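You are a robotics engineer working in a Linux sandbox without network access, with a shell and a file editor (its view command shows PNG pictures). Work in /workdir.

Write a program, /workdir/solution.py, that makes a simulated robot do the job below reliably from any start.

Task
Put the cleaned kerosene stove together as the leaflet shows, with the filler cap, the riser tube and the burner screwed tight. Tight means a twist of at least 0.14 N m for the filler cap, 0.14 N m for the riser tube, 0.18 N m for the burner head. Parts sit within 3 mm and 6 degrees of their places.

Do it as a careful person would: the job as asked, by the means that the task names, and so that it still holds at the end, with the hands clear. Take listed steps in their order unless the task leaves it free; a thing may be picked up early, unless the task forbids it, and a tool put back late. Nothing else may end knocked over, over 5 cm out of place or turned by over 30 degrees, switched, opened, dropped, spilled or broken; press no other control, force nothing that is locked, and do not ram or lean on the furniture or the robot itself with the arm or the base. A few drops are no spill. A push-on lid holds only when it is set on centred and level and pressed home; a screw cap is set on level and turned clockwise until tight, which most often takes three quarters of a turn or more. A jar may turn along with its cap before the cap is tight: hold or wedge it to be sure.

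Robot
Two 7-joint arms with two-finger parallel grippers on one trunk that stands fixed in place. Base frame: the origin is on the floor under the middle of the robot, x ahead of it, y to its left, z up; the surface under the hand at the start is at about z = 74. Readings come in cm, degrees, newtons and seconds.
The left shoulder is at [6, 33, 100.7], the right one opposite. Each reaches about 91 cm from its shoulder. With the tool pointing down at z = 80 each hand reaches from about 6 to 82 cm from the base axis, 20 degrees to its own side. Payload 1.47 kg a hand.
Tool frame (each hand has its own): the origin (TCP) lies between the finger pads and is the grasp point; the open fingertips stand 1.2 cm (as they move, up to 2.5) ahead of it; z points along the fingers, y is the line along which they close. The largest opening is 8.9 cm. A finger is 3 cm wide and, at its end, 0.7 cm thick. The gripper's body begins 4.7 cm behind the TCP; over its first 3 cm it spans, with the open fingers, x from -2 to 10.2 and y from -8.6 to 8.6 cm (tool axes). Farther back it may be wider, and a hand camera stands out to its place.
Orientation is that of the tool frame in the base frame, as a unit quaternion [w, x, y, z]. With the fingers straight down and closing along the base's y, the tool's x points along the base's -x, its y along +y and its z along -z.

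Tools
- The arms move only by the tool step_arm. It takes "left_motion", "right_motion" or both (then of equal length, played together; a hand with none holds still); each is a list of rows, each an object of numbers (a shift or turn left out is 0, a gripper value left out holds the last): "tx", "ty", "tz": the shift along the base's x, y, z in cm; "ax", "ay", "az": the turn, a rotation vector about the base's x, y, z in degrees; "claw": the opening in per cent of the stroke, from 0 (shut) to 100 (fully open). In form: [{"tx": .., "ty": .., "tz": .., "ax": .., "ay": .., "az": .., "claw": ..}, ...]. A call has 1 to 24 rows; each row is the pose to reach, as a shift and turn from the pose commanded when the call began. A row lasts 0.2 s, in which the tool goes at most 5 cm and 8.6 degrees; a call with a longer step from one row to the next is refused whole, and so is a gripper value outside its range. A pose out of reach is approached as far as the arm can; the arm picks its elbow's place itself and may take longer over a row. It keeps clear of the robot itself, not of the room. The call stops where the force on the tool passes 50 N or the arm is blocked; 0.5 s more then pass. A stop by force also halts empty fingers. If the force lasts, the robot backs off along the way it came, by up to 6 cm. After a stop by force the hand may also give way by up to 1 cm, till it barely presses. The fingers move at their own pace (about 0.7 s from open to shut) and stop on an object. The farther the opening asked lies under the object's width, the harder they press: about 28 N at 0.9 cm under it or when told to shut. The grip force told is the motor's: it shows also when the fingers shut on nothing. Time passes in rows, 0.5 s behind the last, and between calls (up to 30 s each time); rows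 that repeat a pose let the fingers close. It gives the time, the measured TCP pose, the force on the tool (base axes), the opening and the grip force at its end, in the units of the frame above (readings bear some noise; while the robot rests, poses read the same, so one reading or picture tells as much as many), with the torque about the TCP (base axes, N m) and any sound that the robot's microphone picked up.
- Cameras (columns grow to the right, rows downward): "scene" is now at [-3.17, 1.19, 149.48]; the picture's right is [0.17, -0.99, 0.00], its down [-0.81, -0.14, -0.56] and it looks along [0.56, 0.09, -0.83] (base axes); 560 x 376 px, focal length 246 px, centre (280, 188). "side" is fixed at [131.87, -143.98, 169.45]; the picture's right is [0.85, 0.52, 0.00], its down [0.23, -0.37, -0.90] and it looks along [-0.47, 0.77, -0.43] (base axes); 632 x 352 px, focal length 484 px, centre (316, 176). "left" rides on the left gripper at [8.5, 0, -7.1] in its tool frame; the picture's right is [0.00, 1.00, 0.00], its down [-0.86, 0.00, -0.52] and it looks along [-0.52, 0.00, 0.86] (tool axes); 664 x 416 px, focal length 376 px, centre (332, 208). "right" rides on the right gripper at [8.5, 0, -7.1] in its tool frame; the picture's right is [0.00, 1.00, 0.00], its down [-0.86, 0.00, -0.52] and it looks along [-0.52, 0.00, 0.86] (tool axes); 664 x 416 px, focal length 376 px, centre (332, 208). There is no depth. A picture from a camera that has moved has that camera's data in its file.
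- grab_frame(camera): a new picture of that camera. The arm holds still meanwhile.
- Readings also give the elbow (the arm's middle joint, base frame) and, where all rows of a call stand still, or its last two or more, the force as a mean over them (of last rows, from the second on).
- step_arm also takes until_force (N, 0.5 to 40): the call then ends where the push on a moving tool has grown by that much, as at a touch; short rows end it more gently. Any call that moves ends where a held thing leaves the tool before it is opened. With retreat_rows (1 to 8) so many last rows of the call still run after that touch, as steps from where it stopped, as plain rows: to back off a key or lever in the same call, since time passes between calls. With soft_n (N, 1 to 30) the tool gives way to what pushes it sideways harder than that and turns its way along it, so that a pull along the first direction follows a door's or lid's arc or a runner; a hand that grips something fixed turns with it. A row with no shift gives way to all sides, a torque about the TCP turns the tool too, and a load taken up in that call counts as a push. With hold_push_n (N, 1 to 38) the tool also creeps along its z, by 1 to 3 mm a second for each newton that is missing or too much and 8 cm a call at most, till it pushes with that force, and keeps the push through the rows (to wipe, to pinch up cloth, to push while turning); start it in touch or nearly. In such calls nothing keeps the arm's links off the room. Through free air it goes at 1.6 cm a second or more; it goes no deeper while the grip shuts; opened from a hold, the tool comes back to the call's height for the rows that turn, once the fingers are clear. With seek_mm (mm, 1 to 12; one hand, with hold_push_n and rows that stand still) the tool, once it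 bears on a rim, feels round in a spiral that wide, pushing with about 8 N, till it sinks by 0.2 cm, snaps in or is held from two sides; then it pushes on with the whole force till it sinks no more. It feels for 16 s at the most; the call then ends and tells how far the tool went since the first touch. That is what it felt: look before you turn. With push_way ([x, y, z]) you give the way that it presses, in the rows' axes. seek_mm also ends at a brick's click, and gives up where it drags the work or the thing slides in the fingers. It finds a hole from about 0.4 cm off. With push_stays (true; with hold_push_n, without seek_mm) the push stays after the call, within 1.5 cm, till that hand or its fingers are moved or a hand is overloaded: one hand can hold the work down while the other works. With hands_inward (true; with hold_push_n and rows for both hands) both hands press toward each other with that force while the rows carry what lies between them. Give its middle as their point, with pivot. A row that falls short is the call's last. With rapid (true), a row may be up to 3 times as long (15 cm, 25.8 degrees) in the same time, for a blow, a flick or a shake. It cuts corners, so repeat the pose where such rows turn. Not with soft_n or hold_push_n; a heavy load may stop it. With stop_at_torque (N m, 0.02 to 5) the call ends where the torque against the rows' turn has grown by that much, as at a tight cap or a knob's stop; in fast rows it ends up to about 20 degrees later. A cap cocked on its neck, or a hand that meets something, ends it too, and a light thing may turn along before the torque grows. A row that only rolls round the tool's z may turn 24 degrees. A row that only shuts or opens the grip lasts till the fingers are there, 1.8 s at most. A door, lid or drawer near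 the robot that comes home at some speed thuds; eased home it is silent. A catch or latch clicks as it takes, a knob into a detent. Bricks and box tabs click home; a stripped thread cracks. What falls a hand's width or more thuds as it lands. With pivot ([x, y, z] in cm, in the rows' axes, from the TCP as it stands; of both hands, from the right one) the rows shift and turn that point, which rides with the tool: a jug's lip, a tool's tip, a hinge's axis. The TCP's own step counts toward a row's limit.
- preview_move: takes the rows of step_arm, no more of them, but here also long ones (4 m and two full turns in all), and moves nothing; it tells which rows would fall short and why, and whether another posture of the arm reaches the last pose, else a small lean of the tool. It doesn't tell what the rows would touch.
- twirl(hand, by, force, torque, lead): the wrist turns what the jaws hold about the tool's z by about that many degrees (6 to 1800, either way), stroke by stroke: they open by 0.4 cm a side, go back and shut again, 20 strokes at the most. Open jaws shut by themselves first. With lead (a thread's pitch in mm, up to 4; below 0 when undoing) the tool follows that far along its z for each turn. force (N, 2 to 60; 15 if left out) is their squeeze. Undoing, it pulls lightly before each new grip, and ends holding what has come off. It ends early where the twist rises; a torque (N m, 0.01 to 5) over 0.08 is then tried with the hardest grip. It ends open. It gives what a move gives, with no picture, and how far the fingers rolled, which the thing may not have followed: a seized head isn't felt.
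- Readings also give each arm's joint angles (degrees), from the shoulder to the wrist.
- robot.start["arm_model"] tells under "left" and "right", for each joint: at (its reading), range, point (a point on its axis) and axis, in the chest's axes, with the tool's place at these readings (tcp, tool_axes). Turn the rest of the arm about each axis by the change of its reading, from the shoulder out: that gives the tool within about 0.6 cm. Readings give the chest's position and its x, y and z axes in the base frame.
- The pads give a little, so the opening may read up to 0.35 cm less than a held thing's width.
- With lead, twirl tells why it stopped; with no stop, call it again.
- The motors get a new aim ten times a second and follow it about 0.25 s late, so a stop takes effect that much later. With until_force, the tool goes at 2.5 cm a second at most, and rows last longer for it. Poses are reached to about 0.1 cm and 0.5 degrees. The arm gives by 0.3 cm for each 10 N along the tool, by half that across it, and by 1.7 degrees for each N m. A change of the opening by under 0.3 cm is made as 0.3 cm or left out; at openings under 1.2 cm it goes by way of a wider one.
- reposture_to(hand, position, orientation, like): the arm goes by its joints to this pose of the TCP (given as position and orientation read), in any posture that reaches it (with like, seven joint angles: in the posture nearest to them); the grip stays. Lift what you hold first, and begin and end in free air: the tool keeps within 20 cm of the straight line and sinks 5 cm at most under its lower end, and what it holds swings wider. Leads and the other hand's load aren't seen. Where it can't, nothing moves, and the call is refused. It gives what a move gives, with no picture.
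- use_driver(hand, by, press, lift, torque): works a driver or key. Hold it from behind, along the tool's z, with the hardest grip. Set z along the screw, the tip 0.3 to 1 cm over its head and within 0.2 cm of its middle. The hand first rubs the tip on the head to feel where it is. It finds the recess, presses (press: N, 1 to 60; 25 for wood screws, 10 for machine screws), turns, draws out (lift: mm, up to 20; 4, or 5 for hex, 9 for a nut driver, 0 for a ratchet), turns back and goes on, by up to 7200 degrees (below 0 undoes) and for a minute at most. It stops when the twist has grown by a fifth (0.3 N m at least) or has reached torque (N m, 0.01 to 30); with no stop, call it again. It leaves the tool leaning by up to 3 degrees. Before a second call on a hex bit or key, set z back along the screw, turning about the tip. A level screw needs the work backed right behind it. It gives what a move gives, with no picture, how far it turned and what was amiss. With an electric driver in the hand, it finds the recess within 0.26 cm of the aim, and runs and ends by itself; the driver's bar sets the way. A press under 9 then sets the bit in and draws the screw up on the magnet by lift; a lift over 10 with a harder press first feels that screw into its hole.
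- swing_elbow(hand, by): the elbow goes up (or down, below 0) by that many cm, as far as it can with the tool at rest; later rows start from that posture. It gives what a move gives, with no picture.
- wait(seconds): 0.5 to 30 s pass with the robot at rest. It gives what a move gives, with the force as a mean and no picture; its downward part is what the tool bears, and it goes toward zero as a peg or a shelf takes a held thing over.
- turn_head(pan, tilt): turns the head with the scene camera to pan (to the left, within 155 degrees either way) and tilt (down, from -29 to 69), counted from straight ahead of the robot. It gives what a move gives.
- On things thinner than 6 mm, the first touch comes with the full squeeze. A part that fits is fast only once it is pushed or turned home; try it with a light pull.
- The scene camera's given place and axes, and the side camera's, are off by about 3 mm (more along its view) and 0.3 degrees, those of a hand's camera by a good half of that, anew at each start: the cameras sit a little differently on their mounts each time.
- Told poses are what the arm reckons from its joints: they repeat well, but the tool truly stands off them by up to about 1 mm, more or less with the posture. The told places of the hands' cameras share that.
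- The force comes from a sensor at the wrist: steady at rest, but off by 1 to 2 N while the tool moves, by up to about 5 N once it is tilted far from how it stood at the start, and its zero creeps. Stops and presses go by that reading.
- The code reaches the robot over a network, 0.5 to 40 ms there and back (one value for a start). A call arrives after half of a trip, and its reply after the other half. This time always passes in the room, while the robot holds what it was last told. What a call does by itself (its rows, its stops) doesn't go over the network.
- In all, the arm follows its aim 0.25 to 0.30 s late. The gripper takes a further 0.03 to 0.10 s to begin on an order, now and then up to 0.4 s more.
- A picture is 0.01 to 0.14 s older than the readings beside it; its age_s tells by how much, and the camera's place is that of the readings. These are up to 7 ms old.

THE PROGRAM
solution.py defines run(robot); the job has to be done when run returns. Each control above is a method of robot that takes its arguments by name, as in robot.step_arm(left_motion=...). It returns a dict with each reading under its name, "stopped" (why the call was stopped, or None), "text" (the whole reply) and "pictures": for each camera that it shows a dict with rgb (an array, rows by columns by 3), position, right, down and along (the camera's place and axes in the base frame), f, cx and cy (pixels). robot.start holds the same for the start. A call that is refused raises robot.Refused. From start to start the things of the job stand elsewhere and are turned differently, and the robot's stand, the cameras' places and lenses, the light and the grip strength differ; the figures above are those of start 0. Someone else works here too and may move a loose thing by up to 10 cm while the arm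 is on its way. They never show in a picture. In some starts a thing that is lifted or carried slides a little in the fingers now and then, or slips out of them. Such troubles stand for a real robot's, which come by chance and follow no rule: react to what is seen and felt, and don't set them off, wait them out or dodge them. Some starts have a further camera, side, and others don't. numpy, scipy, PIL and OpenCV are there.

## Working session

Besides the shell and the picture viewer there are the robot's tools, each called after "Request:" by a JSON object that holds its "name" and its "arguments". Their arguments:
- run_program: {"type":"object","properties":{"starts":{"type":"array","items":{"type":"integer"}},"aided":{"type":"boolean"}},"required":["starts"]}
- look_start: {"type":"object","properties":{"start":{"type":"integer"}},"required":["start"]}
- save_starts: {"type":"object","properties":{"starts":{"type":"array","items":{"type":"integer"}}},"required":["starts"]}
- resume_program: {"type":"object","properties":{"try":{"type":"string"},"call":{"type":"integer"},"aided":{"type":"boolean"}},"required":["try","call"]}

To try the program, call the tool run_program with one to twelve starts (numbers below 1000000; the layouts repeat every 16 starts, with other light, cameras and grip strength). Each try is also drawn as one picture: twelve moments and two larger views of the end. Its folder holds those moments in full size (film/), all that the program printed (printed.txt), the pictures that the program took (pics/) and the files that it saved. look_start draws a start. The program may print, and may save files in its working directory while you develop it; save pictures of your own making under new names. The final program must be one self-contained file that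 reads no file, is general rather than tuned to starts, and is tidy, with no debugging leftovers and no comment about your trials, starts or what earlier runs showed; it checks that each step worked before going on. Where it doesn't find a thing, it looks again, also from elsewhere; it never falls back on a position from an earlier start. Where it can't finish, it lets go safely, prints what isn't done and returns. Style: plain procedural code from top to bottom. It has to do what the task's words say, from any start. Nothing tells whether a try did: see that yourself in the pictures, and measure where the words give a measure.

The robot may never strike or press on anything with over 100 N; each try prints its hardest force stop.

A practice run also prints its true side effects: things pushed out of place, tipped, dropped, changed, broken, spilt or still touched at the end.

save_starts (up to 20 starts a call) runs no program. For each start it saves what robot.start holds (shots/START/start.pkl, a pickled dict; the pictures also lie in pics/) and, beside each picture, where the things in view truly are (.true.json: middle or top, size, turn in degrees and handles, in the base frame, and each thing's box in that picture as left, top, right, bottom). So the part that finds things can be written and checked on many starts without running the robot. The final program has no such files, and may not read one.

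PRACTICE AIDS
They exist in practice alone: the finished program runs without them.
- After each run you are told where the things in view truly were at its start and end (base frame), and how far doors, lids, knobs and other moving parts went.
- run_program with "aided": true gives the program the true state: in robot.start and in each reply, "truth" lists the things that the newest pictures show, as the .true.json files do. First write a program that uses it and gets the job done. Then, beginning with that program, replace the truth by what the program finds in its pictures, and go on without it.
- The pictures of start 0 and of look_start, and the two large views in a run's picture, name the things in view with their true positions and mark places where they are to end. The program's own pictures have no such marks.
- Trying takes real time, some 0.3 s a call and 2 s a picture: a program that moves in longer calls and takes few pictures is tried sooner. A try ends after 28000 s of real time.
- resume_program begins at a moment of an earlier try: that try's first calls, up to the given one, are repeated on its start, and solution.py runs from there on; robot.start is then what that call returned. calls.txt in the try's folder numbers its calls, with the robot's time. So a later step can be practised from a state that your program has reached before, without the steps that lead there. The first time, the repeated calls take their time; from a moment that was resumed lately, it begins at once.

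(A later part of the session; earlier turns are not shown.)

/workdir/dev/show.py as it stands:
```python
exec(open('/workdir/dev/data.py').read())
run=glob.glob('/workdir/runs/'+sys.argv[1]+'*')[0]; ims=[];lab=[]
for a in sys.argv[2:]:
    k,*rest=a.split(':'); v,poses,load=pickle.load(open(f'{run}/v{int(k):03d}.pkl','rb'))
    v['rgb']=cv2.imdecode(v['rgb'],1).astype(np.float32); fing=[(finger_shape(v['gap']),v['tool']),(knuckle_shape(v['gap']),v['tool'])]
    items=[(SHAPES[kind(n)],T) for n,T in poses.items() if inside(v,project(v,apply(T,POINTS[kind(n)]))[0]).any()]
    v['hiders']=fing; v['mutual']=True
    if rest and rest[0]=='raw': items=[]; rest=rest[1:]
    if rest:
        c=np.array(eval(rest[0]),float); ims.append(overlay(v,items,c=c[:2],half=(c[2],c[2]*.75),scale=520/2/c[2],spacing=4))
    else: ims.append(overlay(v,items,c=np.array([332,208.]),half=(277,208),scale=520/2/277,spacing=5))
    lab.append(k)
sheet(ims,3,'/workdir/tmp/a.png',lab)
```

Request:
{"name": "run_program", "arguments": {"starts": [2,8,13,11]}}

```text
start 2: the program ran to its end; ended at 1644 s after 819 calls; force stops 0; side effects: none; picture: runs/017_start2/film.png
truly, at the start (base frame, cm): stove tank middle [47.4, 9.6, 79.4], turned -101.0 degrees; spirit cup middle [33.5, -20.0, 75.4], turned -90.0 degrees; flame ring middle [46.3, -6.6, 75.5], turned -74.0 degrees; flame cap middle [40.3, -22.9, 75.9], turned 136.0 degrees; pump plunger middle [42.2, 36.2, 78.4], turned 59.0 degrees; stove leg middle [37.5, 29.7, 84.3], turned -84.0 degrees; stove leg middle [43.0, 30.3, 84.3], turned -84.0 degrees; stove leg middle [48.4, 30.8, 84.3], turned -84.0 degrees; pan ring middle [54.0, -20.0, 76.1], turned -90.0 degrees; filler cap middle [41.0, -29.0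, 75.6], turned -90.0 degrees; riser tube middle [33.5, -28.5, 77.1], turned -90.0 degrees; burner head middle [37.7, -11.4, 77.2], turned 28.0 degrees; burner parts board middle [46.5, -20.0, 74.8], turned -90.0 degrees; leg rack middle [45.7, 32.6, 75.9], turned -84.0 degrees
truly, at the end (base frame, cm): stove tank middle [47.5, 9.4, 79.4], turned -109.0 degrees; spirit cup middle [47.5, 9.4, 86.4], turned -86.0 degrees; flame ring middle [47.5, 9.5, 90.5], turned -32.0 degrees; flame cap middle [47.5, 9.3, 91.4], turned 159.0 degrees; pump plunger middle [39.0, 12.4, 83.7], turned -35.0 degrees; stove leg middle [37.5, 29.7, 84.3], turned -84.0 degrees; stove leg middle [43.0, 30.3, 84.3], turned -84.0 degrees; stove leg middle [43.3, 5.0, 83.1], turned -137.0 degrees; pan ring middle [54.0, -20.0, 76.1], turned -90.0 degrees; filler cap middle [48.6, 3.5, 82.2], turned -48.0 degrees; riser tube middle [47.5, 9.4, 84.8], turned -78.0 degrees; burner head middle [47.5, 9.4, 88.6], turned 23.0 degrees
Trouble: the first leg does not sit in its place.
Trouble: the first leg was not found.
Trouble: the first leg was not found.
Trouble: there is no way to take the first leg.
Trouble: the tank and the rack were not both found.
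Trouble: the first leg was not found.
Trouble: the tank and the rack were not both found.
Not done: first leg, second leg, third leg, pan ring.

start 8: the program ran to its end; ended at 886 s after 491 calls; force stops 0; side effects: ks leg is still touched; picture: runs/017_start8/film.png
truly, at the start (base frame, cm): stove tank middle [47.5, 14.3, 79.4], turned -102.0 degrees; spirit cup middle [32.5, -16.0, 75.4], turned 77.0 degrees; flame ring middle [42.0, -7.5, 75.7], turned -90.0 degrees; flame cap middle [39.1, -17.5, 75.9], turned 88.0 degrees; pump plunger middle [57.4, 48.2, 77.6], turned -157.0 degrees; stove leg middle [40.1, 34.9, 84.3], turned -91.0 degrees; stove leg middle [45.6, 34.7, 84.3], turned -91.0 degrees; stove leg middle [51.1, 34.6, 84.3], turned -91.0 degrees; pan ring middle [54.0, -15.0, 76.1], turned -90.0 degrees; filler cap middle [40.2, -22.9, 75.6], turned -123.0 degrees; riser tube middle [33.5, -23.5, 77.1], turned -90.0 degrees; burner head middle [30.6, -6.6, 77.2], turned 73.0 degrees; leg rack middle [48.7, 36.7, 75.9], turned -91.0 degrees; burner parts board middle [46.5, -15.0, 74.8], turned -90.0 degrees; yellow school t-shirt middle [77.9, 27.0, 77.5], its own corners (two of the hem, then the upper outer ends) [[69.8, 27.5, 74.2], [77.4, 29.3, 74.1], [79.5, 17.2, 74.1], [71.8, 34.3, 74.3]], the middle of its top edge [87.1, 21.7, 74.2], 17% lying open
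truly, at the end (base frame, cm): stove tank middle [47.1, 14.9, 79.4], turned -112.0 degrees; spirit cup middle [47.0, 14.8, 86.4], turned 100.0 degrees; flame ring middle [47.1, 14.9, 90.5], turned -22.0 degrees; flame cap middle [47.0, 14.8, 91.4], turned 110.0 degrees; pump plunger middle [38.7, 18.3, 83.7], turned 144.0 degrees; stove leg middle [40.1, 34.9, 84.3], turned -91.0 degrees; stove leg middle [45.6, 34.7, 84.3], turned -91.0 degrees; stove leg middle [24.1, 50.2, 101.9], turned 90.0 degrees; pan ring middle [54.0, -15.0, 76.1], turned -90.0 degrees; filler cap middle [47.8, 8.9, 82.2], turned -146.0 degrees; riser tube middle [47.0, 14.9, 84.8], turned -72.0 degrees; burner head middle [47.0, 14.9, 88.6], turned 76.0 degrees
Trouble: the flame ring does not sit in its place.
Trouble: the first leg did not go onto its seat.
Trouble: the left hand met something on its way.
Trouble: there is no place to lay the first leg down.
Trouble: the left hand met something on its way.
Trouble: there is no place to lay the first leg down.
Trouble: the left hand met something on its way.
Trouble: there is no place to lay the first leg down.
Trouble: there is no place to lay the first leg down.
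Not done: first leg, second leg, third leg, pan ring.

start 13: the program ran to its end; ended at 2578 s after 1118 calls; force stops 0; side effects: none; picture: runs/017_start13/film.png
truly, at the start (base frame, cm): stove tank middle [45.1, 1.4, 79.4], turned -90.0 degrees; spirit cup middle [27.3, -24.1, 75.4], turned -91.0 degrees; flame ring middle [36.0, -16.8, 75.7], turned -91.0 degrees; flame cap middle [34.8, -25.2, 75.9], turned -91.0 degrees; pump plunger middle [36.9, 33.5, 78.4], turned 85.0 degrees; stove leg middle [30.9, 25.9, 84.3], turned -106.0 degrees; stove leg middle [36.2, 24.4, 84.3], turned -106.0 degrees; stove leg middle [41.4, 22.8, 84.3], turned -106.0 degrees; pan ring middle [47.8, -24.5, 76.1], turned -91.0 degrees; filler cap middle [33.4, -31.3, 75.6], turned -156.0 degrees; riser tube middle [27.2, -32.6, 77.1], turned -91.0 degrees; burner head middle [30.4, -3.6, 76.5], turned -106.0 degrees; burner parts board middle [40.3, -24.4, 74.8], turned -91.0 degrees; leg rack middle [39.6, 25.5, 75.9], turned -106.0 degrees; stove leaflet middle [73.0, -29.0, 87.3], turned -102.0 degrees
truly, at the end (base frame, cm): stove tank middle [45.1, 1.2, 79.4], turned -91.0 degrees; spirit cup middle [45.1, 1.2, 86.4], turned -69.0 degrees; flame ring middle [36.0, -16.8, 75.7], turned -91.0 degrees; flame cap middle [34.8, -25.2, 75.9], turned -91.0 degrees; pump plunger middle [36.1, 1.3, 83.7], turned -99.0 degrees; stove leg middle [30.9, 25.9, 84.3], turned -106.0 degrees; stove leg middle [36.2, 24.4, 84.3], turned -106.0 degrees; stove leg middle [41.4, 22.8, 84.3], turned -106.0 degrees; pan ring middle [47.8, -24.5, 76.1], turned -91.0 degrees; filler cap middle [48.0, -4.1, 82.2], turned -111.0 degrees; riser tube middle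 [45.1, 1.2, 84.8], turned -56.0 degrees; burner head middle [30.4, -3.6, 76.5], turned -106.0 degrees
Trouble: the burner head was not found.
Trouble: the burner head was not found.
Trouble: the burner head was not found.
Trouble: the burner head was not found.
Trouble: the burner head was not found.
Trouble: the burner head was not found.
Trouble: the burner head was not found.
Not done: burner head, flame ring, flame cap, first leg, second leg, third leg, pan ring.

start 11: the program ran to its end; ended at 710 s after 360 calls; force stops 0; side effects: none; picture: runs/017_start11/film.png
truly, at the start (base frame, cm): stove tank middle [34.9, 11.3, 79.4], turned -89.0 degrees; spirit cup middle [26.6, -22.5, 75.4], turned -13.0 degrees; flame ring middle [37.0, -12.5, 75.7], turned -90.0 degrees; flame cap middle [35.2, -22.6, 75.9], turned -49.0 degrees; pump plunger middle [57.6, 41.0, 75.1], turned -80.0 degrees; stove leg middle [33.8, 30.2, 84.3], turned -86.0 degrees; stove leg middle [39.3, 30.6, 84.3], turned -86.0 degrees; stove leg middle [44.8, 30.9, 84.3], turned -86.0 degrees; pan ring middle [49.0, -20.0, 76.1], turned -90.0 degrees; filler cap middle [36.0, -31.1, 75.6], turned 150.0 degrees; riser tube middle [29.3, -29.2, 76.1], turned 29.0 degrees; burner head middle [45.0, -4.3, 76.1], turned -132.0 degrees; burner parts board middle [41.5, -20.0, 74.8], turned -90.0 degrees; leg rack middle [42.2, 32.8, 75.9], turned -86.0 degrees
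truly, at the end (base frame, cm): stove tank middle [34.9, 11.3, 79.4], turned -88.0 degrees; spirit cup middle [26.6, -22.5, 75.4], turned -13.0 degrees; flame ring middle [37.0, -12.5, 75.7], turned -90.0 degrees; flame cap middle [35.2, -22.6, 75.9], turned -49.0 degrees; pump plunger middle [52.9, 19.2, 75.1], turned 87.0 degrees; stove leg middle [33.8, 30.2, 84.3], turned -87.0 degrees; stove leg middle [39.3, 30.6, 84.3], turned -86.0 degrees; stove leg middle [44.8, 30.9, 84.3], turned -86.0 degrees; pan ring middle [49.0, -20.0, 76.1], turned -90.0 degrees; filler cap middle [38.0, 6.1, 82.2], turned -151.0 degrees; riser tube middle [29.3, -29.2, 76.1], turned 29.0 degrees; burner head middle [45.0, -4.3, 76.1], turned -132.0 degrees
Trouble: the pump plunger slipped out of the fingers.
Trouble: the place of the pump plunger was not found.
Trouble: the place of the pump plunger was not found.
Trouble: the pump plunger slipped out of the fingers.
Trouble: the left hand has no clear way.
Trouble: the pump plunger cannot be brought to its place as it is held.
Trouble: the place of the pump plunger was not found.
Not done: pump plunger, riser tube, spirit cup, burner head, flame ring, flame cap, first leg, second leg, third leg, pan ring.
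```

```bash
cd /workdir && dev/L 017_start2 'done flame ring' | head -70; echo ======; dev/L 017_start8 'done burner' | head -60
```

```text
403 == checkpoint done flame ring call 403 t 687.5 16:51:01
409   seen flame cap 0.61 [ 40.25 -22.91  75.92] tilt 0.1 
409 plan right 0.74 2.36 4.4 tilt 0 lean 0 False
412   last look 0.43 [0.02 0.03 0.03] 0.1
418 took flame cap True 2.26 2.36 [-0.01  0.   -0.06]
422 in hand 0.34 [ 0.1  -0.    0.11] [-0.01  1.55 -0.01]
424 in hand 0.46 [0.05 0.02 0.11] [-0.21  0.91  0.01]
424   seen tank 0.34 [47.54  9.33 79.38] tilt 0.2 168.2
429 put flame cap height 0.5
430      TEXT ["right joints allow a turn about the tool's z of: [180.0, -190.0]", 'the right tool went since the first touch: [0.09, -0.04, -0.12]']
430 seek flame cap height -0.09
432 == checkpoint put flame cap call 432 t 747.3 16:53:10
437   seen tank 0.3 [47.57  9.32 79.38] tilt 0.2 166.3
437 CHECK flame cap 0.48 [-0.04 -0.   -0.07] 1.2
437 == checkpoint done flame cap call 437 t 752.8 16:53:18
444   seen first leg 0.65 [48.47 30.81 84.37] tilt 1.6 96.6
444 plan left 0.79 0.48 2.5 tilt 2 lean 0 False
448   last look 0.65 [0.05 0.03 0.03] 0.5
454 took first leg True 0.47 0.48 [-0.03 -0.   -0.03]
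458 in hand 0.73 [ 0.   -0.01  0.01] [-0.22  0.75 -0.04]
461 in hand 0.73 [-0.01  0.   -0.  ] [-0.05 -0.42 -0.  ]
461   seen tank 0.3 [47.59  9.5  79.39] tilt 0.1 165.7
463 put first leg height -0.5
465 == checkpoint put first leg call 465 t 797.1 16:54:31
471   seen tank 0.48 [47.53  9.45 79.46] tilt 0.2 160.6
471 CHECK first leg 0.19 [0.08 0.01 0.7 ] 4.3
471 TROUBLE the first leg does not sit in its place
475   seen first leg 0.36 [40.33 -8.76 74.52] tilt 89.0 -90.1
479   seen first leg 0.46 [50.14 -8.68 74.67] tilt 90.0 -90.1
483   seen first leg 0.5 [41.01 -8.7  74.66] tilt 90.2 -89.9
487   seen first leg 0.47 [49.03 -8.7  74.52] tilt 89.6 -90.3
487 TROUBLE the first leg was not found
492   seen first leg 0.48 [40.22 -8.66 74.77] tilt 90.2 -89.9
497   seen first leg 0.33 [42.04 -8.65 74.35] tilt 90.0 -90.1
520   seen rack 0.51 [45.78 32.66 75.81] tilt 0.0 96.2
520   seen board 0.46 [ 46.52 -20.08  74.52] tilt 0.2 -0.1
520   seen tank 0.29 [47.53  9.45 79.46] tilt 0.2 160.6
520   seen pan ring 0.59 [ 53.89 -20.05  75.93] tilt 1.8 
544   seen rack 0.54 [45.81 32.57 75.87] tilt 0.0 95.8
544   seen board 0.51 [ 46.49 -20.16  74.7 ] tilt 0.4 -0.0
544   seen tank 0.3 [47.53  9.31 79.39] tilt 0.1 160.2
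544   seen pan ring 0.6 [ 53.94 -20.02  76.24] tilt 1.2 
548   seen first leg 0.5 [ 46.55 -51.64  74.46] tilt 89.9 90.3
553   seen first leg 0.5 [ 56.34 -51.57  74.29] tilt 90.0 89.9
553 TROUBLE the first leg was not found
557   seen first leg 0.46 [ 47.18 -51.77  74.33] tilt 89.1 90.1
561   seen first leg 0.43 [ 44.73 -51.63  73.78] tilt 89.8 89.9
561 TROUBLE there is no way to take the first leg
565   seen first leg 0.41 [ 45.33 -51.68  73.76] tilt 90.1 90.0
589   seen rack 0.5 [45.77 32.67 75.84] tilt 0.1 95.9
589   seen board 0.47 [ 46.52 -20.12  74.67] tilt 0.2 0.0
589   seen tank 0.27 [47.53  9.31 79.39] tilt 0.1 160.2
589   seen pan ring 0.56 [ 53.97 -20.09  76.15] tilt 0.5 
613   seen rack 0.58 [45.83 32.61 75.88] tilt 0.1 96.0
613   seen board 0.5 [ 46.58 -20.09  74.75] tilt 0.3 0.1
613   seen tank 0.27 [47.53  9.31 79.39] tilt 0.1 160.2
613   seen pan ring 0.58 [ 53.87 -20.07  75.93] tilt 1.7 
637   seen rack 0.57 [45.8  32.71 75.88] tilt 0.1 95.9
637   seen board 0.5 [ 46.5  -20.13  74.7 ] tilt 0.4 -0.1
637   seen tank 0.29 [47.53  9.31 79.39] tilt 0.1 160.2
637   seen pan ring 0.56 [ 53.94 -20.06  76.2 ] tilt 0.8 
637 TROUBLE the tank and the rack were not both found
642   seen first leg 0.5 [ 55.64 -51.68  74.32] tilt 89.8 89.9
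646   seen first leg 0.41 [ 53.93 -51.61  73.81] tilt 90.2 90.3
670   seen rack 0.56 [45.85 32.66 75.81] tilt 0.0 95.8
670   seen board 0.43 [ 46.49 -20.09  74.67] tilt 0.1 0.1
670   seen tank 0.25 [47.53  9.31 79.39] tilt 0.1 160.2
670   seen pan ring 0.55 [ 53.91 -20.05  75.98] tilt 1.9 
694   seen rack 0.59 [45.81 32.67 75.9 ] tilt 0.0 96.0
694   seen board 0.49 [ 46.52 -20.21  74.65] tilt 0.3 -0.3
======
367 == checkpoint done burner head call 367 t 667.6 16:50:00
371   seen flame ring 0.63 [41.9  -7.6  75.91] tilt 0.3 
371 plan left 0.83 4.98 7.0 tilt 0 lean 0 False
374   last look 0.48 [-0.06  0.08 -0.26] 0.5
377 took flame ring True 4.83 4.98 [-0.01  0.01 -0.03]
381 in hand 0.62 [-0.02 -0.    0.02] [ 0.2  -0.94  0.01]
383 in hand 0.63 [ 0.01  0.   -0.02] [0.07 0.19 0.04]
383   seen tank 0.56 [47.78 13.89 79.51] tilt 0.1 168.2
385 put flame ring height 1.11
386 step l {'hold_push_n': 9, 'seek_mm': 4} p[47.77 13.97 92.38] f[ 0.2 -0.2  0.4] m[ 0.01  0.08 -0.01] g4.83/27 stopped in row 4 (left hand): it sank and bears again, or is held from two sides; the c
386      TEXT ["left joints allow a turn about the tool's z of: [180.0, -160.0]", 'the left tool went since the first touch: [-0.05, 0.01, -1.14]', 'stopped in row 4 (left ha
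386 seek flame ring height -0.13
388 == checkpoint put flame ring call 388 t 702.0 16:51:04
393   seen tank 0.52 [47.77 13.96 79.54] tilt 0.1 168.2
393 CHECK flame ring 0.47 [-0.24  0.09 -0.18] 6.5
393 TROUBLE the flame ring does not sit in its place
397   seen flame ring 0.53 [47.83 13.94 90.64] tilt 2.1 
397 plan right 0.67 4.98 7.0 tilt 2 lean 0 False
401   last look 0.58 [-0.06  0.04 -0.32] 0.6
407 took flame ring True 5.0 4.98 [-0.05 -0.03  0.03]
410 in hand 0.56 [-0.08  0.02  0.02] [ 1.42 -1.34 -0.  ]
412 in hand 0.53 [-0.01 -0.   -0.  ] [ 0.34 -0.51  0.01]
412   seen tank 0.48 [47.79 13.92 79.34] tilt 0.1 168.4
414 put flame ring height -0.07
416 == checkpoint put flame ring call 416 t 746.9 16:52:15
421   seen tank 0.53 [47.77 13.97 79.53] tilt 0.1 168.2
421 CHECK flame ring 0.53 [-0.09 -0.06  0.01] 2.4
421 == checkpoint done flame ring call 421 t 756.1 16:52:29
425   seen flame cap 0.66 [ 39.   -17.58  76.09] tilt 0.1 
425 plan right 0.72 2.36 4.4 tilt 0 lean 0 False
429   last look 0.42 [ 0.06  0.1  -0.09] 0.1
435 took flame cap True 2.32 2.36 [-0.    0.03 -0.01]
439 in hand 0.51 [-0.02 -0.    0.44] [ 0.02 -1.55 -0.01]
441 in hand 0.52 [-0.   -0.01 -0.  ] [ 0.05 -0.11 -0.01]
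441   seen tank 0.42 [47.79 13.93 79.32] tilt 0.1 168.4
443 put flame cap height -0.17
445 == checkpoint put flame cap call 445 t 796.1 16:53:30
450   seen tank 0.47 [47.78 13.99 79.51] tilt 0.1 168.2
450 CHECK flame cap 0.61 [-0.03  0.05 -0.11] 1.0
450 == checkpoint done flame cap call 450 t 806.8 16:53:43
454   seen first leg 0.66 [51.04 34.62 84.47] tilt 1.3 89.0
454 plan left 0.8 0.48 2.5 tilt 1 lean 0 False
458   last look 0.67 [-0.02 -0.02 -0.06] 0.4
464 took first leg True 0.49 0.48 [ 0.04  0.05 -0.02]
468 in hand 0.41 [0.11 0.01 0.13] [0.03 0.79 0.48]
471 in hand 0.38 [-0.02  0.02  0.  ] [-0.31  0.72  0.07]
471   seen tank 0.43 [47.82 13.88 79.51] tilt 0.1 168.4
474 put first leg height 3.11
475      TEXT ["left joints allow a turn about the tool's z of: [260.0, -90.0]", 'the left tool went since the first touch: [-0.02, -0.05, -0.07]']
475 seek first leg height 3.04
477 TROUBLE the first leg did not go onto its seat
479 in hand 0.52 [ 0.02 -0.01  0.08] [-0.1   1.78  0.01]
481 TROUBLE the left hand met something on its way
481 TROUBLE there is no place to lay the first leg down
483 in hand 0.49 [-0.02 -0.01 -0.  ] [ 0.32  1.12 -0.02]
485 TROUBLE the left hand met something on its way
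485 TROUBLE there is no place to lay the first leg down
487 in hand 0.42 [ 0.1  -0.02  0.18] [0.36 0.97 0.18]
489 TROUBLE the left hand met something on its way
489 TROUBLE there is no place to lay the first leg down
```

```bash
cd /workdir && dev/L 017_start11 'done filler' | head -90; echo ======; dev/L 017_start13 'done spirit' | head -40; grep -c REFUSED runs/017*/log.txt
```

```text
111 == checkpoint done filler cap call 111 t 221.3 16:31:05
117   seen pump plunger 0.62 [57.56 40.96 75.1 ] tilt 87.6 
117 plan left 0.31 2.38 4.4 tilt 13 lean 75 False
120   last look 0.74 [-0.06  0.   -0.06] 0.3
123 took pump plunger True 2.37 2.38 [ 0.07 -0.02 -0.08]
124 step l  p[60.91 41.13 83.42] f[-0.1 -0.3  0.6] m[ 0.04 -0.04 -0.02] g1.40/0 stopped in row 5 (left hand): the held thing left the tool; the commanded pose is now the 
124 TROUBLE the pump plunger slipped out of the fingers
130   seen pump plunger 0.63 [56.09 41.05 75.36] tilt 92.3 
134   seen pump plunger 0.64 [56.05 41.09 75.37] tilt 92.8 
134 plan left 0.23 2.38 4.4 tilt 18 lean 75 False
137   last look 0.67 [ 0.05  0.   -0.11] 0.5
143 took pump plunger True 2.37 2.38 [-0.05  0.04 -0.06]
149 in hand 0.72 [0.16 0.   0.09] [ 0.17 -1.99 -0.58]
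151 in hand 0.59 [ 0.01 -0.   -0.01] [ 0.   -0.18 -0.01]
151   seen tank 0.0 [34.93 11.29 79.42] tilt 0.2 -178.3
156   seen tank 0.54 [34.85 11.25 79.37] tilt 0.1 -178.3
159 in hand 0.7 [-0.01  0.    0.01] [ 0.02  0.04 -0.01]
161 in hand 0.59 [ 0.   -0.   -0.01] [-0.   -0.11  0.02]
161   seen tank 0.0 [34.85 11.25 79.37] tilt 0.1 -178.3
166   seen tank 0.55 [34.84 11.26 79.37] tilt 0.1 -178.3
169 in hand 0.7 [-0.    0.    0.01] [ 0.02  0.15 -0.01]
171 in hand 0.6 [-0.  0. -0.] [-0.   -0.14 -0.02]
171   seen tank 0.0 [34.84 11.26 79.37] tilt 0.1 -178.3
176   seen tank 0.58 [34.84 11.27 79.39] tilt 0.1 -178.3
176 TROUBLE the place of the pump plunger was not found
178 in hand 0.64 [-0.  0.  0.] [-0.    0.   -0.01]
189   seen pump plunger 0.6 [52.84 19.22 75.11] tilt 88.1 
189 plan right 0.4 2.38 4.4 tilt 13 lean 75 False
196   last look 0.61 [-0.04  0.   -0.04] 0.3
202 took pump plunger True 2.37 2.38 [-0.    0.02  0.01]
206 in hand 0.68 [-0.03  0.01  0.05] [-0.03  0.16  0.05]
208 in hand 0.59 [ 0.03 -0.    0.21] [-0.13  1.52  0.58]
208   seen tank 0.0 [34.84 11.27 79.39] tilt 0.1 -178.3
213   seen tank 0.57 [34.9  11.27 79.35] tilt 0.0 -178.2
215 in hand 0.65 [-0.02 -0.    0.04] [ 0.05  0.08 -0.08]
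217 in hand 0.6 [ 0.    0.01 -0.  ] [-0.03  0.41 -0.13]
217   seen tank 0.0 [34.9  11.27 79.35] tilt 0.0 -178.2
222   seen tank 0.54 [34.9  11.27 79.36] tilt 0.0 -178.2
224 in hand 0.64 [ 0.03 -0.    0.24] [ 0.03  1.69 -0.04]
226 in hand 0.62 [-0.01  0.    0.01] [-0.02  0.22 -0.07]
226   seen tank 0.0 [34.9  11.27 79.36] tilt 0.0 -178.2
231   seen tank 0.48 [34.92 11.29 79.38] tilt 0.0 -178.2
231 TROUBLE the place of the pump plunger was not found
233 in hand 0.69 [-0.01 -0.    0.02] [ 0.01 -0.13  0.04]
235 in hand 0.6 [ 0.    0.01 -0.02] [-0.03  0.13 -0.08]
235   seen tank 0.0 [34.92 11.29 79.38] tilt 0.0 -178.2
240   seen tank 0.55 [34.88 11.28 79.34] tilt 0.0 -178.2
242 in hand 0.7 [-0.01 -0.01  0.02] [ 0.01 -0.25  0.05]
244 in hand 0.6 [-0.    0.01  0.  ] [-0.05  0.32 -0.11]
244   seen tank 0.0 [34.88 11.28 79.34] tilt 0.0 -178.2
249   seen tank 0.59 [34.9  11.26 79.33] tilt 0.0 -178.2
251 in hand 0.71 [ 0.   -0.01  0.  ] [ 0.04 -0.37  0.09]
253 in hand 0.6 [ 0.    0.   -0.01] [-0.03  0.26 -0.08]
253   seen tank 0.0 [34.9  11.26 79.33] tilt 0.0 -178.2
257 repo r  p[ 35.59  17.19 102.25] f[-0.1 -0.5 -0.1] m[ 0.07 -0.01 -0.01] g1.40/0 stopped (right hand): the held thing left the tool; the commanded pose is now the measured
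257      TEXT ['heard: thud', 'stopped (right hand): the held thing left the tool; the commanded pose is now the measured one']
257 TROUBLE the pump plunger slipped out of the fingers
263   seen pump plunger 0.16 [35.57 17.15 77.64] tilt 0.0 
287   seen rack 0.62 [42.07 32.8  75.83] tilt 0.1 93.7
287   seen board 0.51 [ 41.55 -20.02  74.53] tilt 0.2 0.1
287   seen tank 0.49 [34.89 11.25 79.44] tilt 0.1 -178.3
287   seen pan ring 0.64 [ 49.01 -19.95  76.02] tilt 0.3 
287   seen spirit cup 0.64 [ 26.68 -22.51  75.4 ] tilt 0.2 
287   seen burner head 0.62 [44.95 -4.25 76.13] tilt 64.2 
287   seen riser tube 0.6 [ 29.35 -29.36  75.89] tilt 98.1 
287   seen flame cap 0.75 [ 35.25 -22.57  75.95] tilt 0.1 
287   seen flame ring 0.69 [ 37.01 -12.51  75.66] tilt 0.2 
287   seen pump plunger 0.6 [35.61 37.14 75.94] tilt 89.0 
293   seen pump plunger 0.65 [35.63 37.05 75.96] tilt 89.4 
293 plan left 0.18 2.38 4.4 tilt 26 lean 115 True
296   last look 0.68 [-0.03 -0.06 -0.04] 0.5
299 took pump plunger True 2.37 2.38 [0.03 0.01 0.02]
300 TROUBLE the left hand has no clear way
300 TROUBLE the pump plunger cannot be brought to its place as it is held
305 in hand 0.47 [ 0.04  0.   -0.03] [-0.01 -0.25 -0.08]
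314   seen pump plunger 0.66 [52.79 19.15 75.16] tilt 89.1 
314 plan left 0.16 2.38 4.4 tilt 1 lean 90 False
317   last look 0.66 [-0.01  0.08 -0.05] 0.0
320 took pump plunger True 2.37 2.38 [-0.03  0.02 -0.03]
325 in hand 0.65 [-0.03  0.    0.06] [ 0.01  0.21 -0.15]
327 in hand 0.59 [ 0.  0. -0.] [ 0.03  0.18 -0.02]
327   seen tank 0.0 [34.89 11.25 79.44] tilt 0.1 -178.3
332   seen tank 0.59 [34.85 11.27 79.4 ] tilt 0.1 -178.3
335 in hand 0.65 [-0.01 -0.    0.  ] [-0.01 -0.26  0.02]
337 in hand 0.62 [ 0.01  0.01 -0.01] [ 0.02  0.18 -0.06]
337   seen tank 0.0 [34.85 11.27 79.4 ] tilt 0.1 -178.3
342   seen tank 0.57 [34.85 11.26 79.38] tilt 0.1 -178.3
345 in hand 0.65 [ 0.24 -0.    0.01] [ 0.04 -2.68  0.08]
347 in hand 0.6 [ 0.   -0.   -0.01] [ 0.02  0.11 -0.01]
347   seen tank 0.0 [34.85 11.26 79.38] tilt 0.1 -178.3
======
276 == checkpoint done spirit cup call 276 t 496.8 16:41:33
281   seen burner head 0.37 [30.3 -3.6 76.6] tilt 179.9 
307   seen rack 0.6 [39.63 25.48 75.84] tilt 0.2 73.5
307   seen board 0.57 [ 40.3  -24.39  74.59] tilt 0.2 -1.2
307   seen tank 0.34 [45.16  1.21 79.4 ] tilt 0.1 179.5
307   seen pan ring 0.67 [ 47.75 -24.46  76.16] tilt 0.5 
307   seen burner head 0.51 [30.37 -3.59 76.53] tilt 180.0 
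307   seen flame cap 0.73 [ 34.76 -25.21  75.98] tilt 0.1 
307   seen flame ring 0.66 [ 35.94 -16.74  75.72] tilt 0.1 
312   seen burner head 0.39 [30.35 -3.62 76.53] tilt 179.8 
337   seen rack 0.6 [39.62 25.48 75.87] tilt 0.1 73.6
337   seen board 0.56 [ 40.3  -24.37  74.67] tilt 0.4 -1.2
337   seen tank 0.35 [45.13  1.24 79.42] tilt 0.0 179.3
337   seen pan ring 0.64 [ 47.78 -24.47  76.15] tilt 0.4 
337   seen burner head 0.51 [30.35 -3.59 76.54] tilt 179.9 
337   seen flame cap 0.65 [ 34.77 -25.24  75.96] tilt 0.1 
337   seen flame ring 0.67 [ 36.01 -16.78  75.71] tilt 0.3 
342   seen burner head 0.39 [30.36 -3.64 76.5 ] tilt 179.8 
367   seen rack 0.62 [39.62 25.47 75.87] tilt 0.2 73.6
367   seen board 0.56 [ 40.25 -24.38  74.63] tilt 0.2 -1.2
367   seen tank 0.35 [45.13  1.22 79.46] tilt 0.0 179.2
367   seen pan ring 0.63 [ 47.77 -24.47  76.15] tilt 0.1 
367   seen burner head 0.52 [30.37 -3.54 76.52] tilt 179.8 
367   seen flame cap 0.69 [ 34.78 -25.24  75.97] tilt 0.1 
367   seen flame ring 0.65 [ 35.97 -16.76  75.67] tilt 0.1 
372   seen burner head 0.37 [30.39 -3.64 76.53] tilt 179.8 
397   seen rack 0.62 [39.62 25.5  75.84] tilt 0.2 73.5
397   seen board 0.58 [ 40.37 -24.38  74.64] tilt 0.2 -1.2
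397   seen tank 0.35 [45.17  1.21 79.38] tilt 0.1 179.5
397   seen pan ring 0.66 [ 47.77 -24.46  76.19] tilt 0.2 
397   seen burner head 0.49 [30.37 -3.58 76.54] tilt 180.0 
397   seen flame cap 0.72 [ 34.78 -25.23  75.98] tilt 0.0 
397   seen flame ring 0.65 [ 36.   -16.77  75.7 ] tilt 0.1 
397 TROUBLE the burner head was not found
402   seen burner head 0.4 [30.35 -3.64 76.53] tilt 179.8 
427   seen rack 0.6 [39.62 25.5  75.82] tilt 0.1 73.7
427   seen board 0.55 [ 40.28 -24.36  74.68] tilt 0.4 -1.2
427   seen tank 0.33 [45.13  1.22 79.46] tilt 0.1 179.3
427   seen pan ring 0.63 [ 47.78 -24.45  76.14] tilt 0.4 
427   seen burner head 0.48 [30.36 -3.56 76.53] tilt 179.9 
runs/017_start11/log.txt:0
runs/017_start13/log.txt:0
runs/017_start2/log.txt:0
runs/017_start8/log.txt:0
```

```bash
cd /workdir && export OMP_NUM_THREADS=1 && grep -n "seen tank" runs/017_start2/log.txt | head -22 | cut -c1-90; awk '$1>=464 && $1<=482' runs/017_start8/log.txt | cut -c1-230; ls runs/017_start8 | grep v4[5-8]; python3 dev/show.py 017_start8 468 471 471:raw 479:raw 483:raw 487:raw
```

```text
29:  seen tank 0.42 [47.42  9.58 79.41] tilt 0.1 168.4
62:  seen tank 0.54 [47.42  9.56 79.33] tilt 0.0 168.7
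78:  seen tank 0.65 [47.68  9.75 79.46] tilt 0.1 168.8
87:  seen tank 0.43 [47.41  9.52 79.34] tilt 0.2 168.7
149:  seen tank 0.49 [47.5   9.62 79.48] tilt 0.2 168.5
180:  seen tank 0.59 [47.43  9.58 79.47] tilt 0.1 168.3
195:  seen tank 0.51 [47.69  9.53 79.47] tilt 0.1 168.8
221:  seen tank 0.37 [47.62  9.42 79.32] tilt 0.2 168.8
237:  seen tank 0.57 [47.59  9.39 79.2 ] tilt 0.1 168.5
252:  seen tank 0.43 [47.75  9.49 79.45] tilt 0.2 168.3
317:  seen tank 0.49 [47.6   9.45 79.37] tilt 0.1 168.4
344:  seen tank 0.52 [47.57  9.38 79.29] tilt 0.2 168.4
359:  seen tank 0.43 [47.67  9.39 79.38] tilt 0.2 168.3
386:  seen tank 0.49 [47.6   9.37 79.26] tilt 0.3 168.4
402:  seen tank 0.56 [47.87  9.63 79.44] tilt 0.1 168.3
412:  seen tank 0.45 [47.56  9.36 79.29] tilt 0.1 168.1
477:  seen tank 0.48 [47.62  9.49 79.47] tilt 0.1 168.1
505:  seen tank 0.51 [47.59  9.42 79.47] tilt 0.2 168.2
523:  seen tank 0.44 [47.59  9.48 79.51] tilt 0.1 168.1
553:  seen tank 0.34 [47.54  9.33 79.38] tilt 0.2 168.2
571:  seen tank 0.3 [47.57  9.32 79.38] tilt 0.2 166.3
604:  seen tank 0.3 [47.59  9.5  79.39] tilt 0.1 165.7
464 step l  p[51.16 33.04 91.77] f[0.4 0.  0.2] m[ 0.    0.04 -0.01] g0.49/27 
465 step l  p[51.13 33.13 97.78] f[ 0.5  0.1 -0.8] m[-0.02  0.08 -0.01] g0.51/27 
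466 repo l  p[ 36.99  23.52 110.9 ] f[ 0.5  0.2 -0.9] m[-0.02  0.08  0.  ] g0.49/27 
467 repo l  p[ 41.61   7.23 100.08] f[ 0.3  0.3 -0.7] m[-0.06  0.04 -0.01] g0.49/26 
468 look left
469 repo l  p[ 41.65   7.24 100.05] f[ 0.5  0.3 -0.8] m[-0.05  0.08  0.  ] g0.49/27 
470 step l  p[41.66  7.13 97.11] f[ 0.9  0.4 -0.9] m[ 0.03  0.09 -0.01] g0.51/27 
471 look left
472 step l  p[41.71  6.91 96.76] f[ 1.4  0.5 -1.1] m[ 0.1  -0.05  0.  ] g0.49/27 
473 step l  p[41.61  7.02 96.73] f[ 1.2  0.1 -1. ] m[ 0.02 -0.04  0.  ] g0.49/27 
474 step l {'until_force': 5} p[41.66  6.96 95.46] f[0.6 0.1 0.2] m[-0.05  0.01  0.  ] g0.49/27 stopped in row 7 (left hand): the force on the tool changed by as much as was asked; the c
475 step l {'hold_push_n': 9, 'seek_mm': 4} p[41.69  6.91 95.39] f[1.8 1.1 7.2] m[ 0.13 -0.08 -0.01] g0.49/27 
476 step l {'until_force': 5} p[41.7   6.93 95.39] f[1.  0.5 0.1] m[ 0.05 -0.01 -0.01] g0.49/27 stopped in row 3 (left hand): the force on the tool changed by as much as was asked; the c
477 step l  p[ 41.46   6.88 101.31] f[ 0.7  0.  -0.7] m[-0.01  0.09 -0.01] g0.49/27 
478 repo l  p[ 41.66   6.93 100.19] f[ 0.4  0.  -1.2] m[-0.01  0.06  0.  ] g0.49/27 
479 look left
480 repo l  p[ 41.68   6.93 100.27] f[ 0.3  0.3 -0.9] m[-0.06  0.05 -0.01] g0.49/27 
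481 step l  p[41.95  6.76 98.92] f[-0.3 -0.2 24.6] m[0.12 0.16 0.01] g0.51/27 
482 repo l  p[ 41.6    7.   100.23] f[ 0.5  0.3 -1. ] m[-0.04  0.08 -0.01] g0.51/27 
v450.pkl
v452.pkl
v454.pkl
v458.pkl
v468.pkl
v471.pkl
v479.pkl
v483.pkl
v487.pkl
```

View /workdir/tmp/a.png

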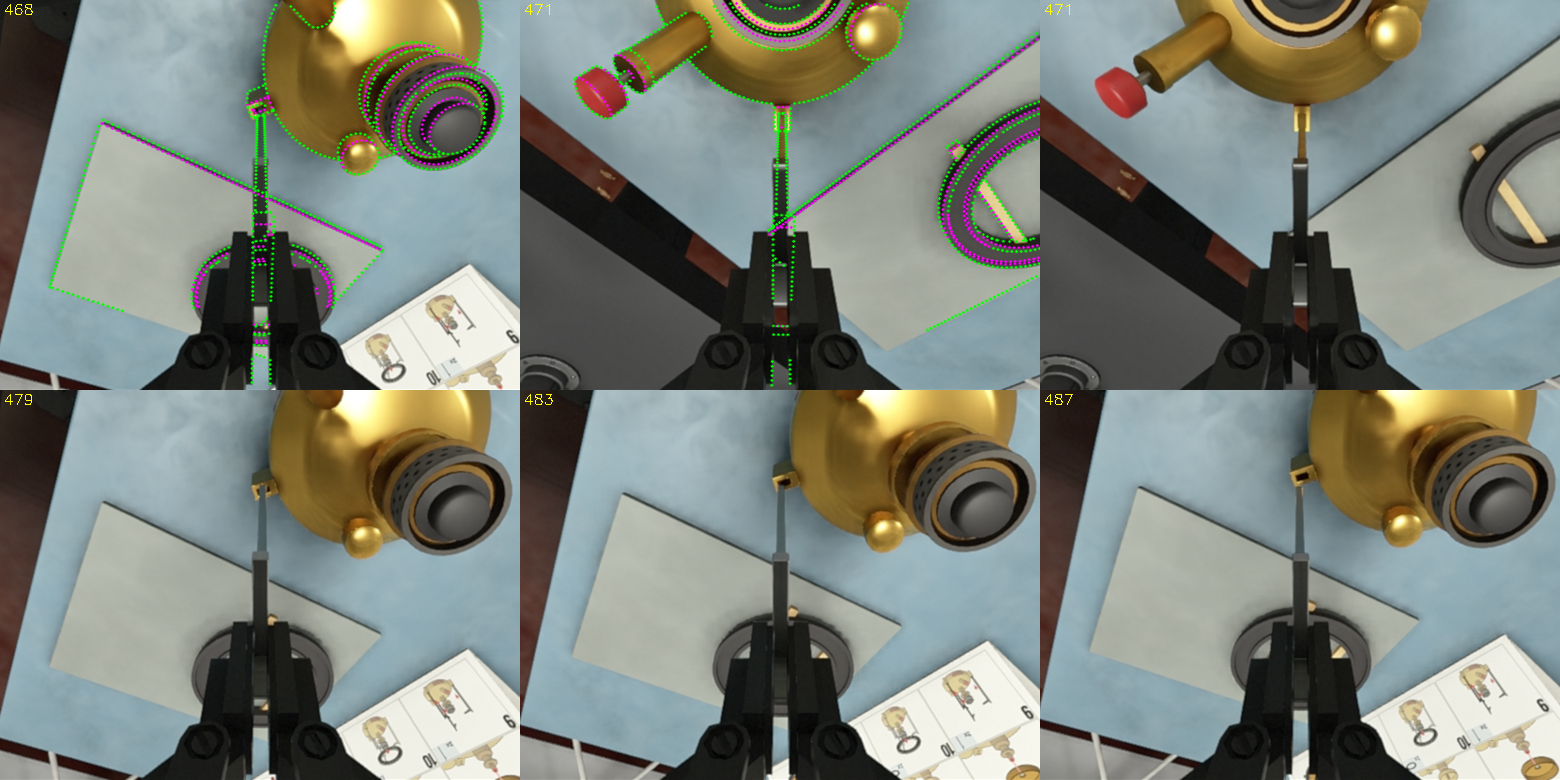

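```bash
cd /workdir && export OMP_NUM_THREADS=1 && awk '$1>=482 && $1<=492' runs/017_start8/log.txt | cut -c1-200; ls runs/017_start8/film; python3 dev/show.py 017_start8 468:raw:332,130,60 471:raw:332,130,60 479:raw:332,130,60 468:332,130,60 471:332,130,60 479:332,130,60
```

```text
482 repo l  p[ 41.6    7.   100.23] f[ 0.5  0.3 -1. ] m[-0.04  0.08 -0.01] g0.51/27 
483 look left
484 repo l  p[ 41.74   6.97 100.19] f[ 0.6  0.3 -0.8] m[-0.05  0.09  0.  ] g0.49/27 
485 step l  p[42.03  6.8  98.85] f[ 0.3  0.8 21.7] m[ 0.11  0.24 -0.01] g0.57/27 
486 repo l  p[ 41.66   7.   100.26] f[ 0.3  0.3 -0.8] m[-0.05  0.04 -0.01] g0.51/27 
487 look left
488 repo l  p[41.84  7.07 98.84] f[0.9 0.8 2.2] m[ 0.17 -0.02 -0.01] g0.49/27 
489 step l  p[42.04  6.94 98.83] f[ 1.   1.6 23.9] m[ 0.22  0.12 -0.01] g0.51/27 
490 repo l  p[ 33.04  29.53 109.43] f[ 0.5  0.1 -0.7] m[ 0.    0.08 -0.01] g0.51/27 
491 repo l  p[ 24.14  52.04 111.99] f[ 0.6  0.  -0.9] m[0.   0.08 0.  ] g0.51/27 
00_0s.png
01_22s.png
02_89s.png
03_117s.png
04_147s.png
05_214s.png
06_278s.png
07_390s.png
08_481s.png
09_605s.png
10_830s.png
11_886s.png
```

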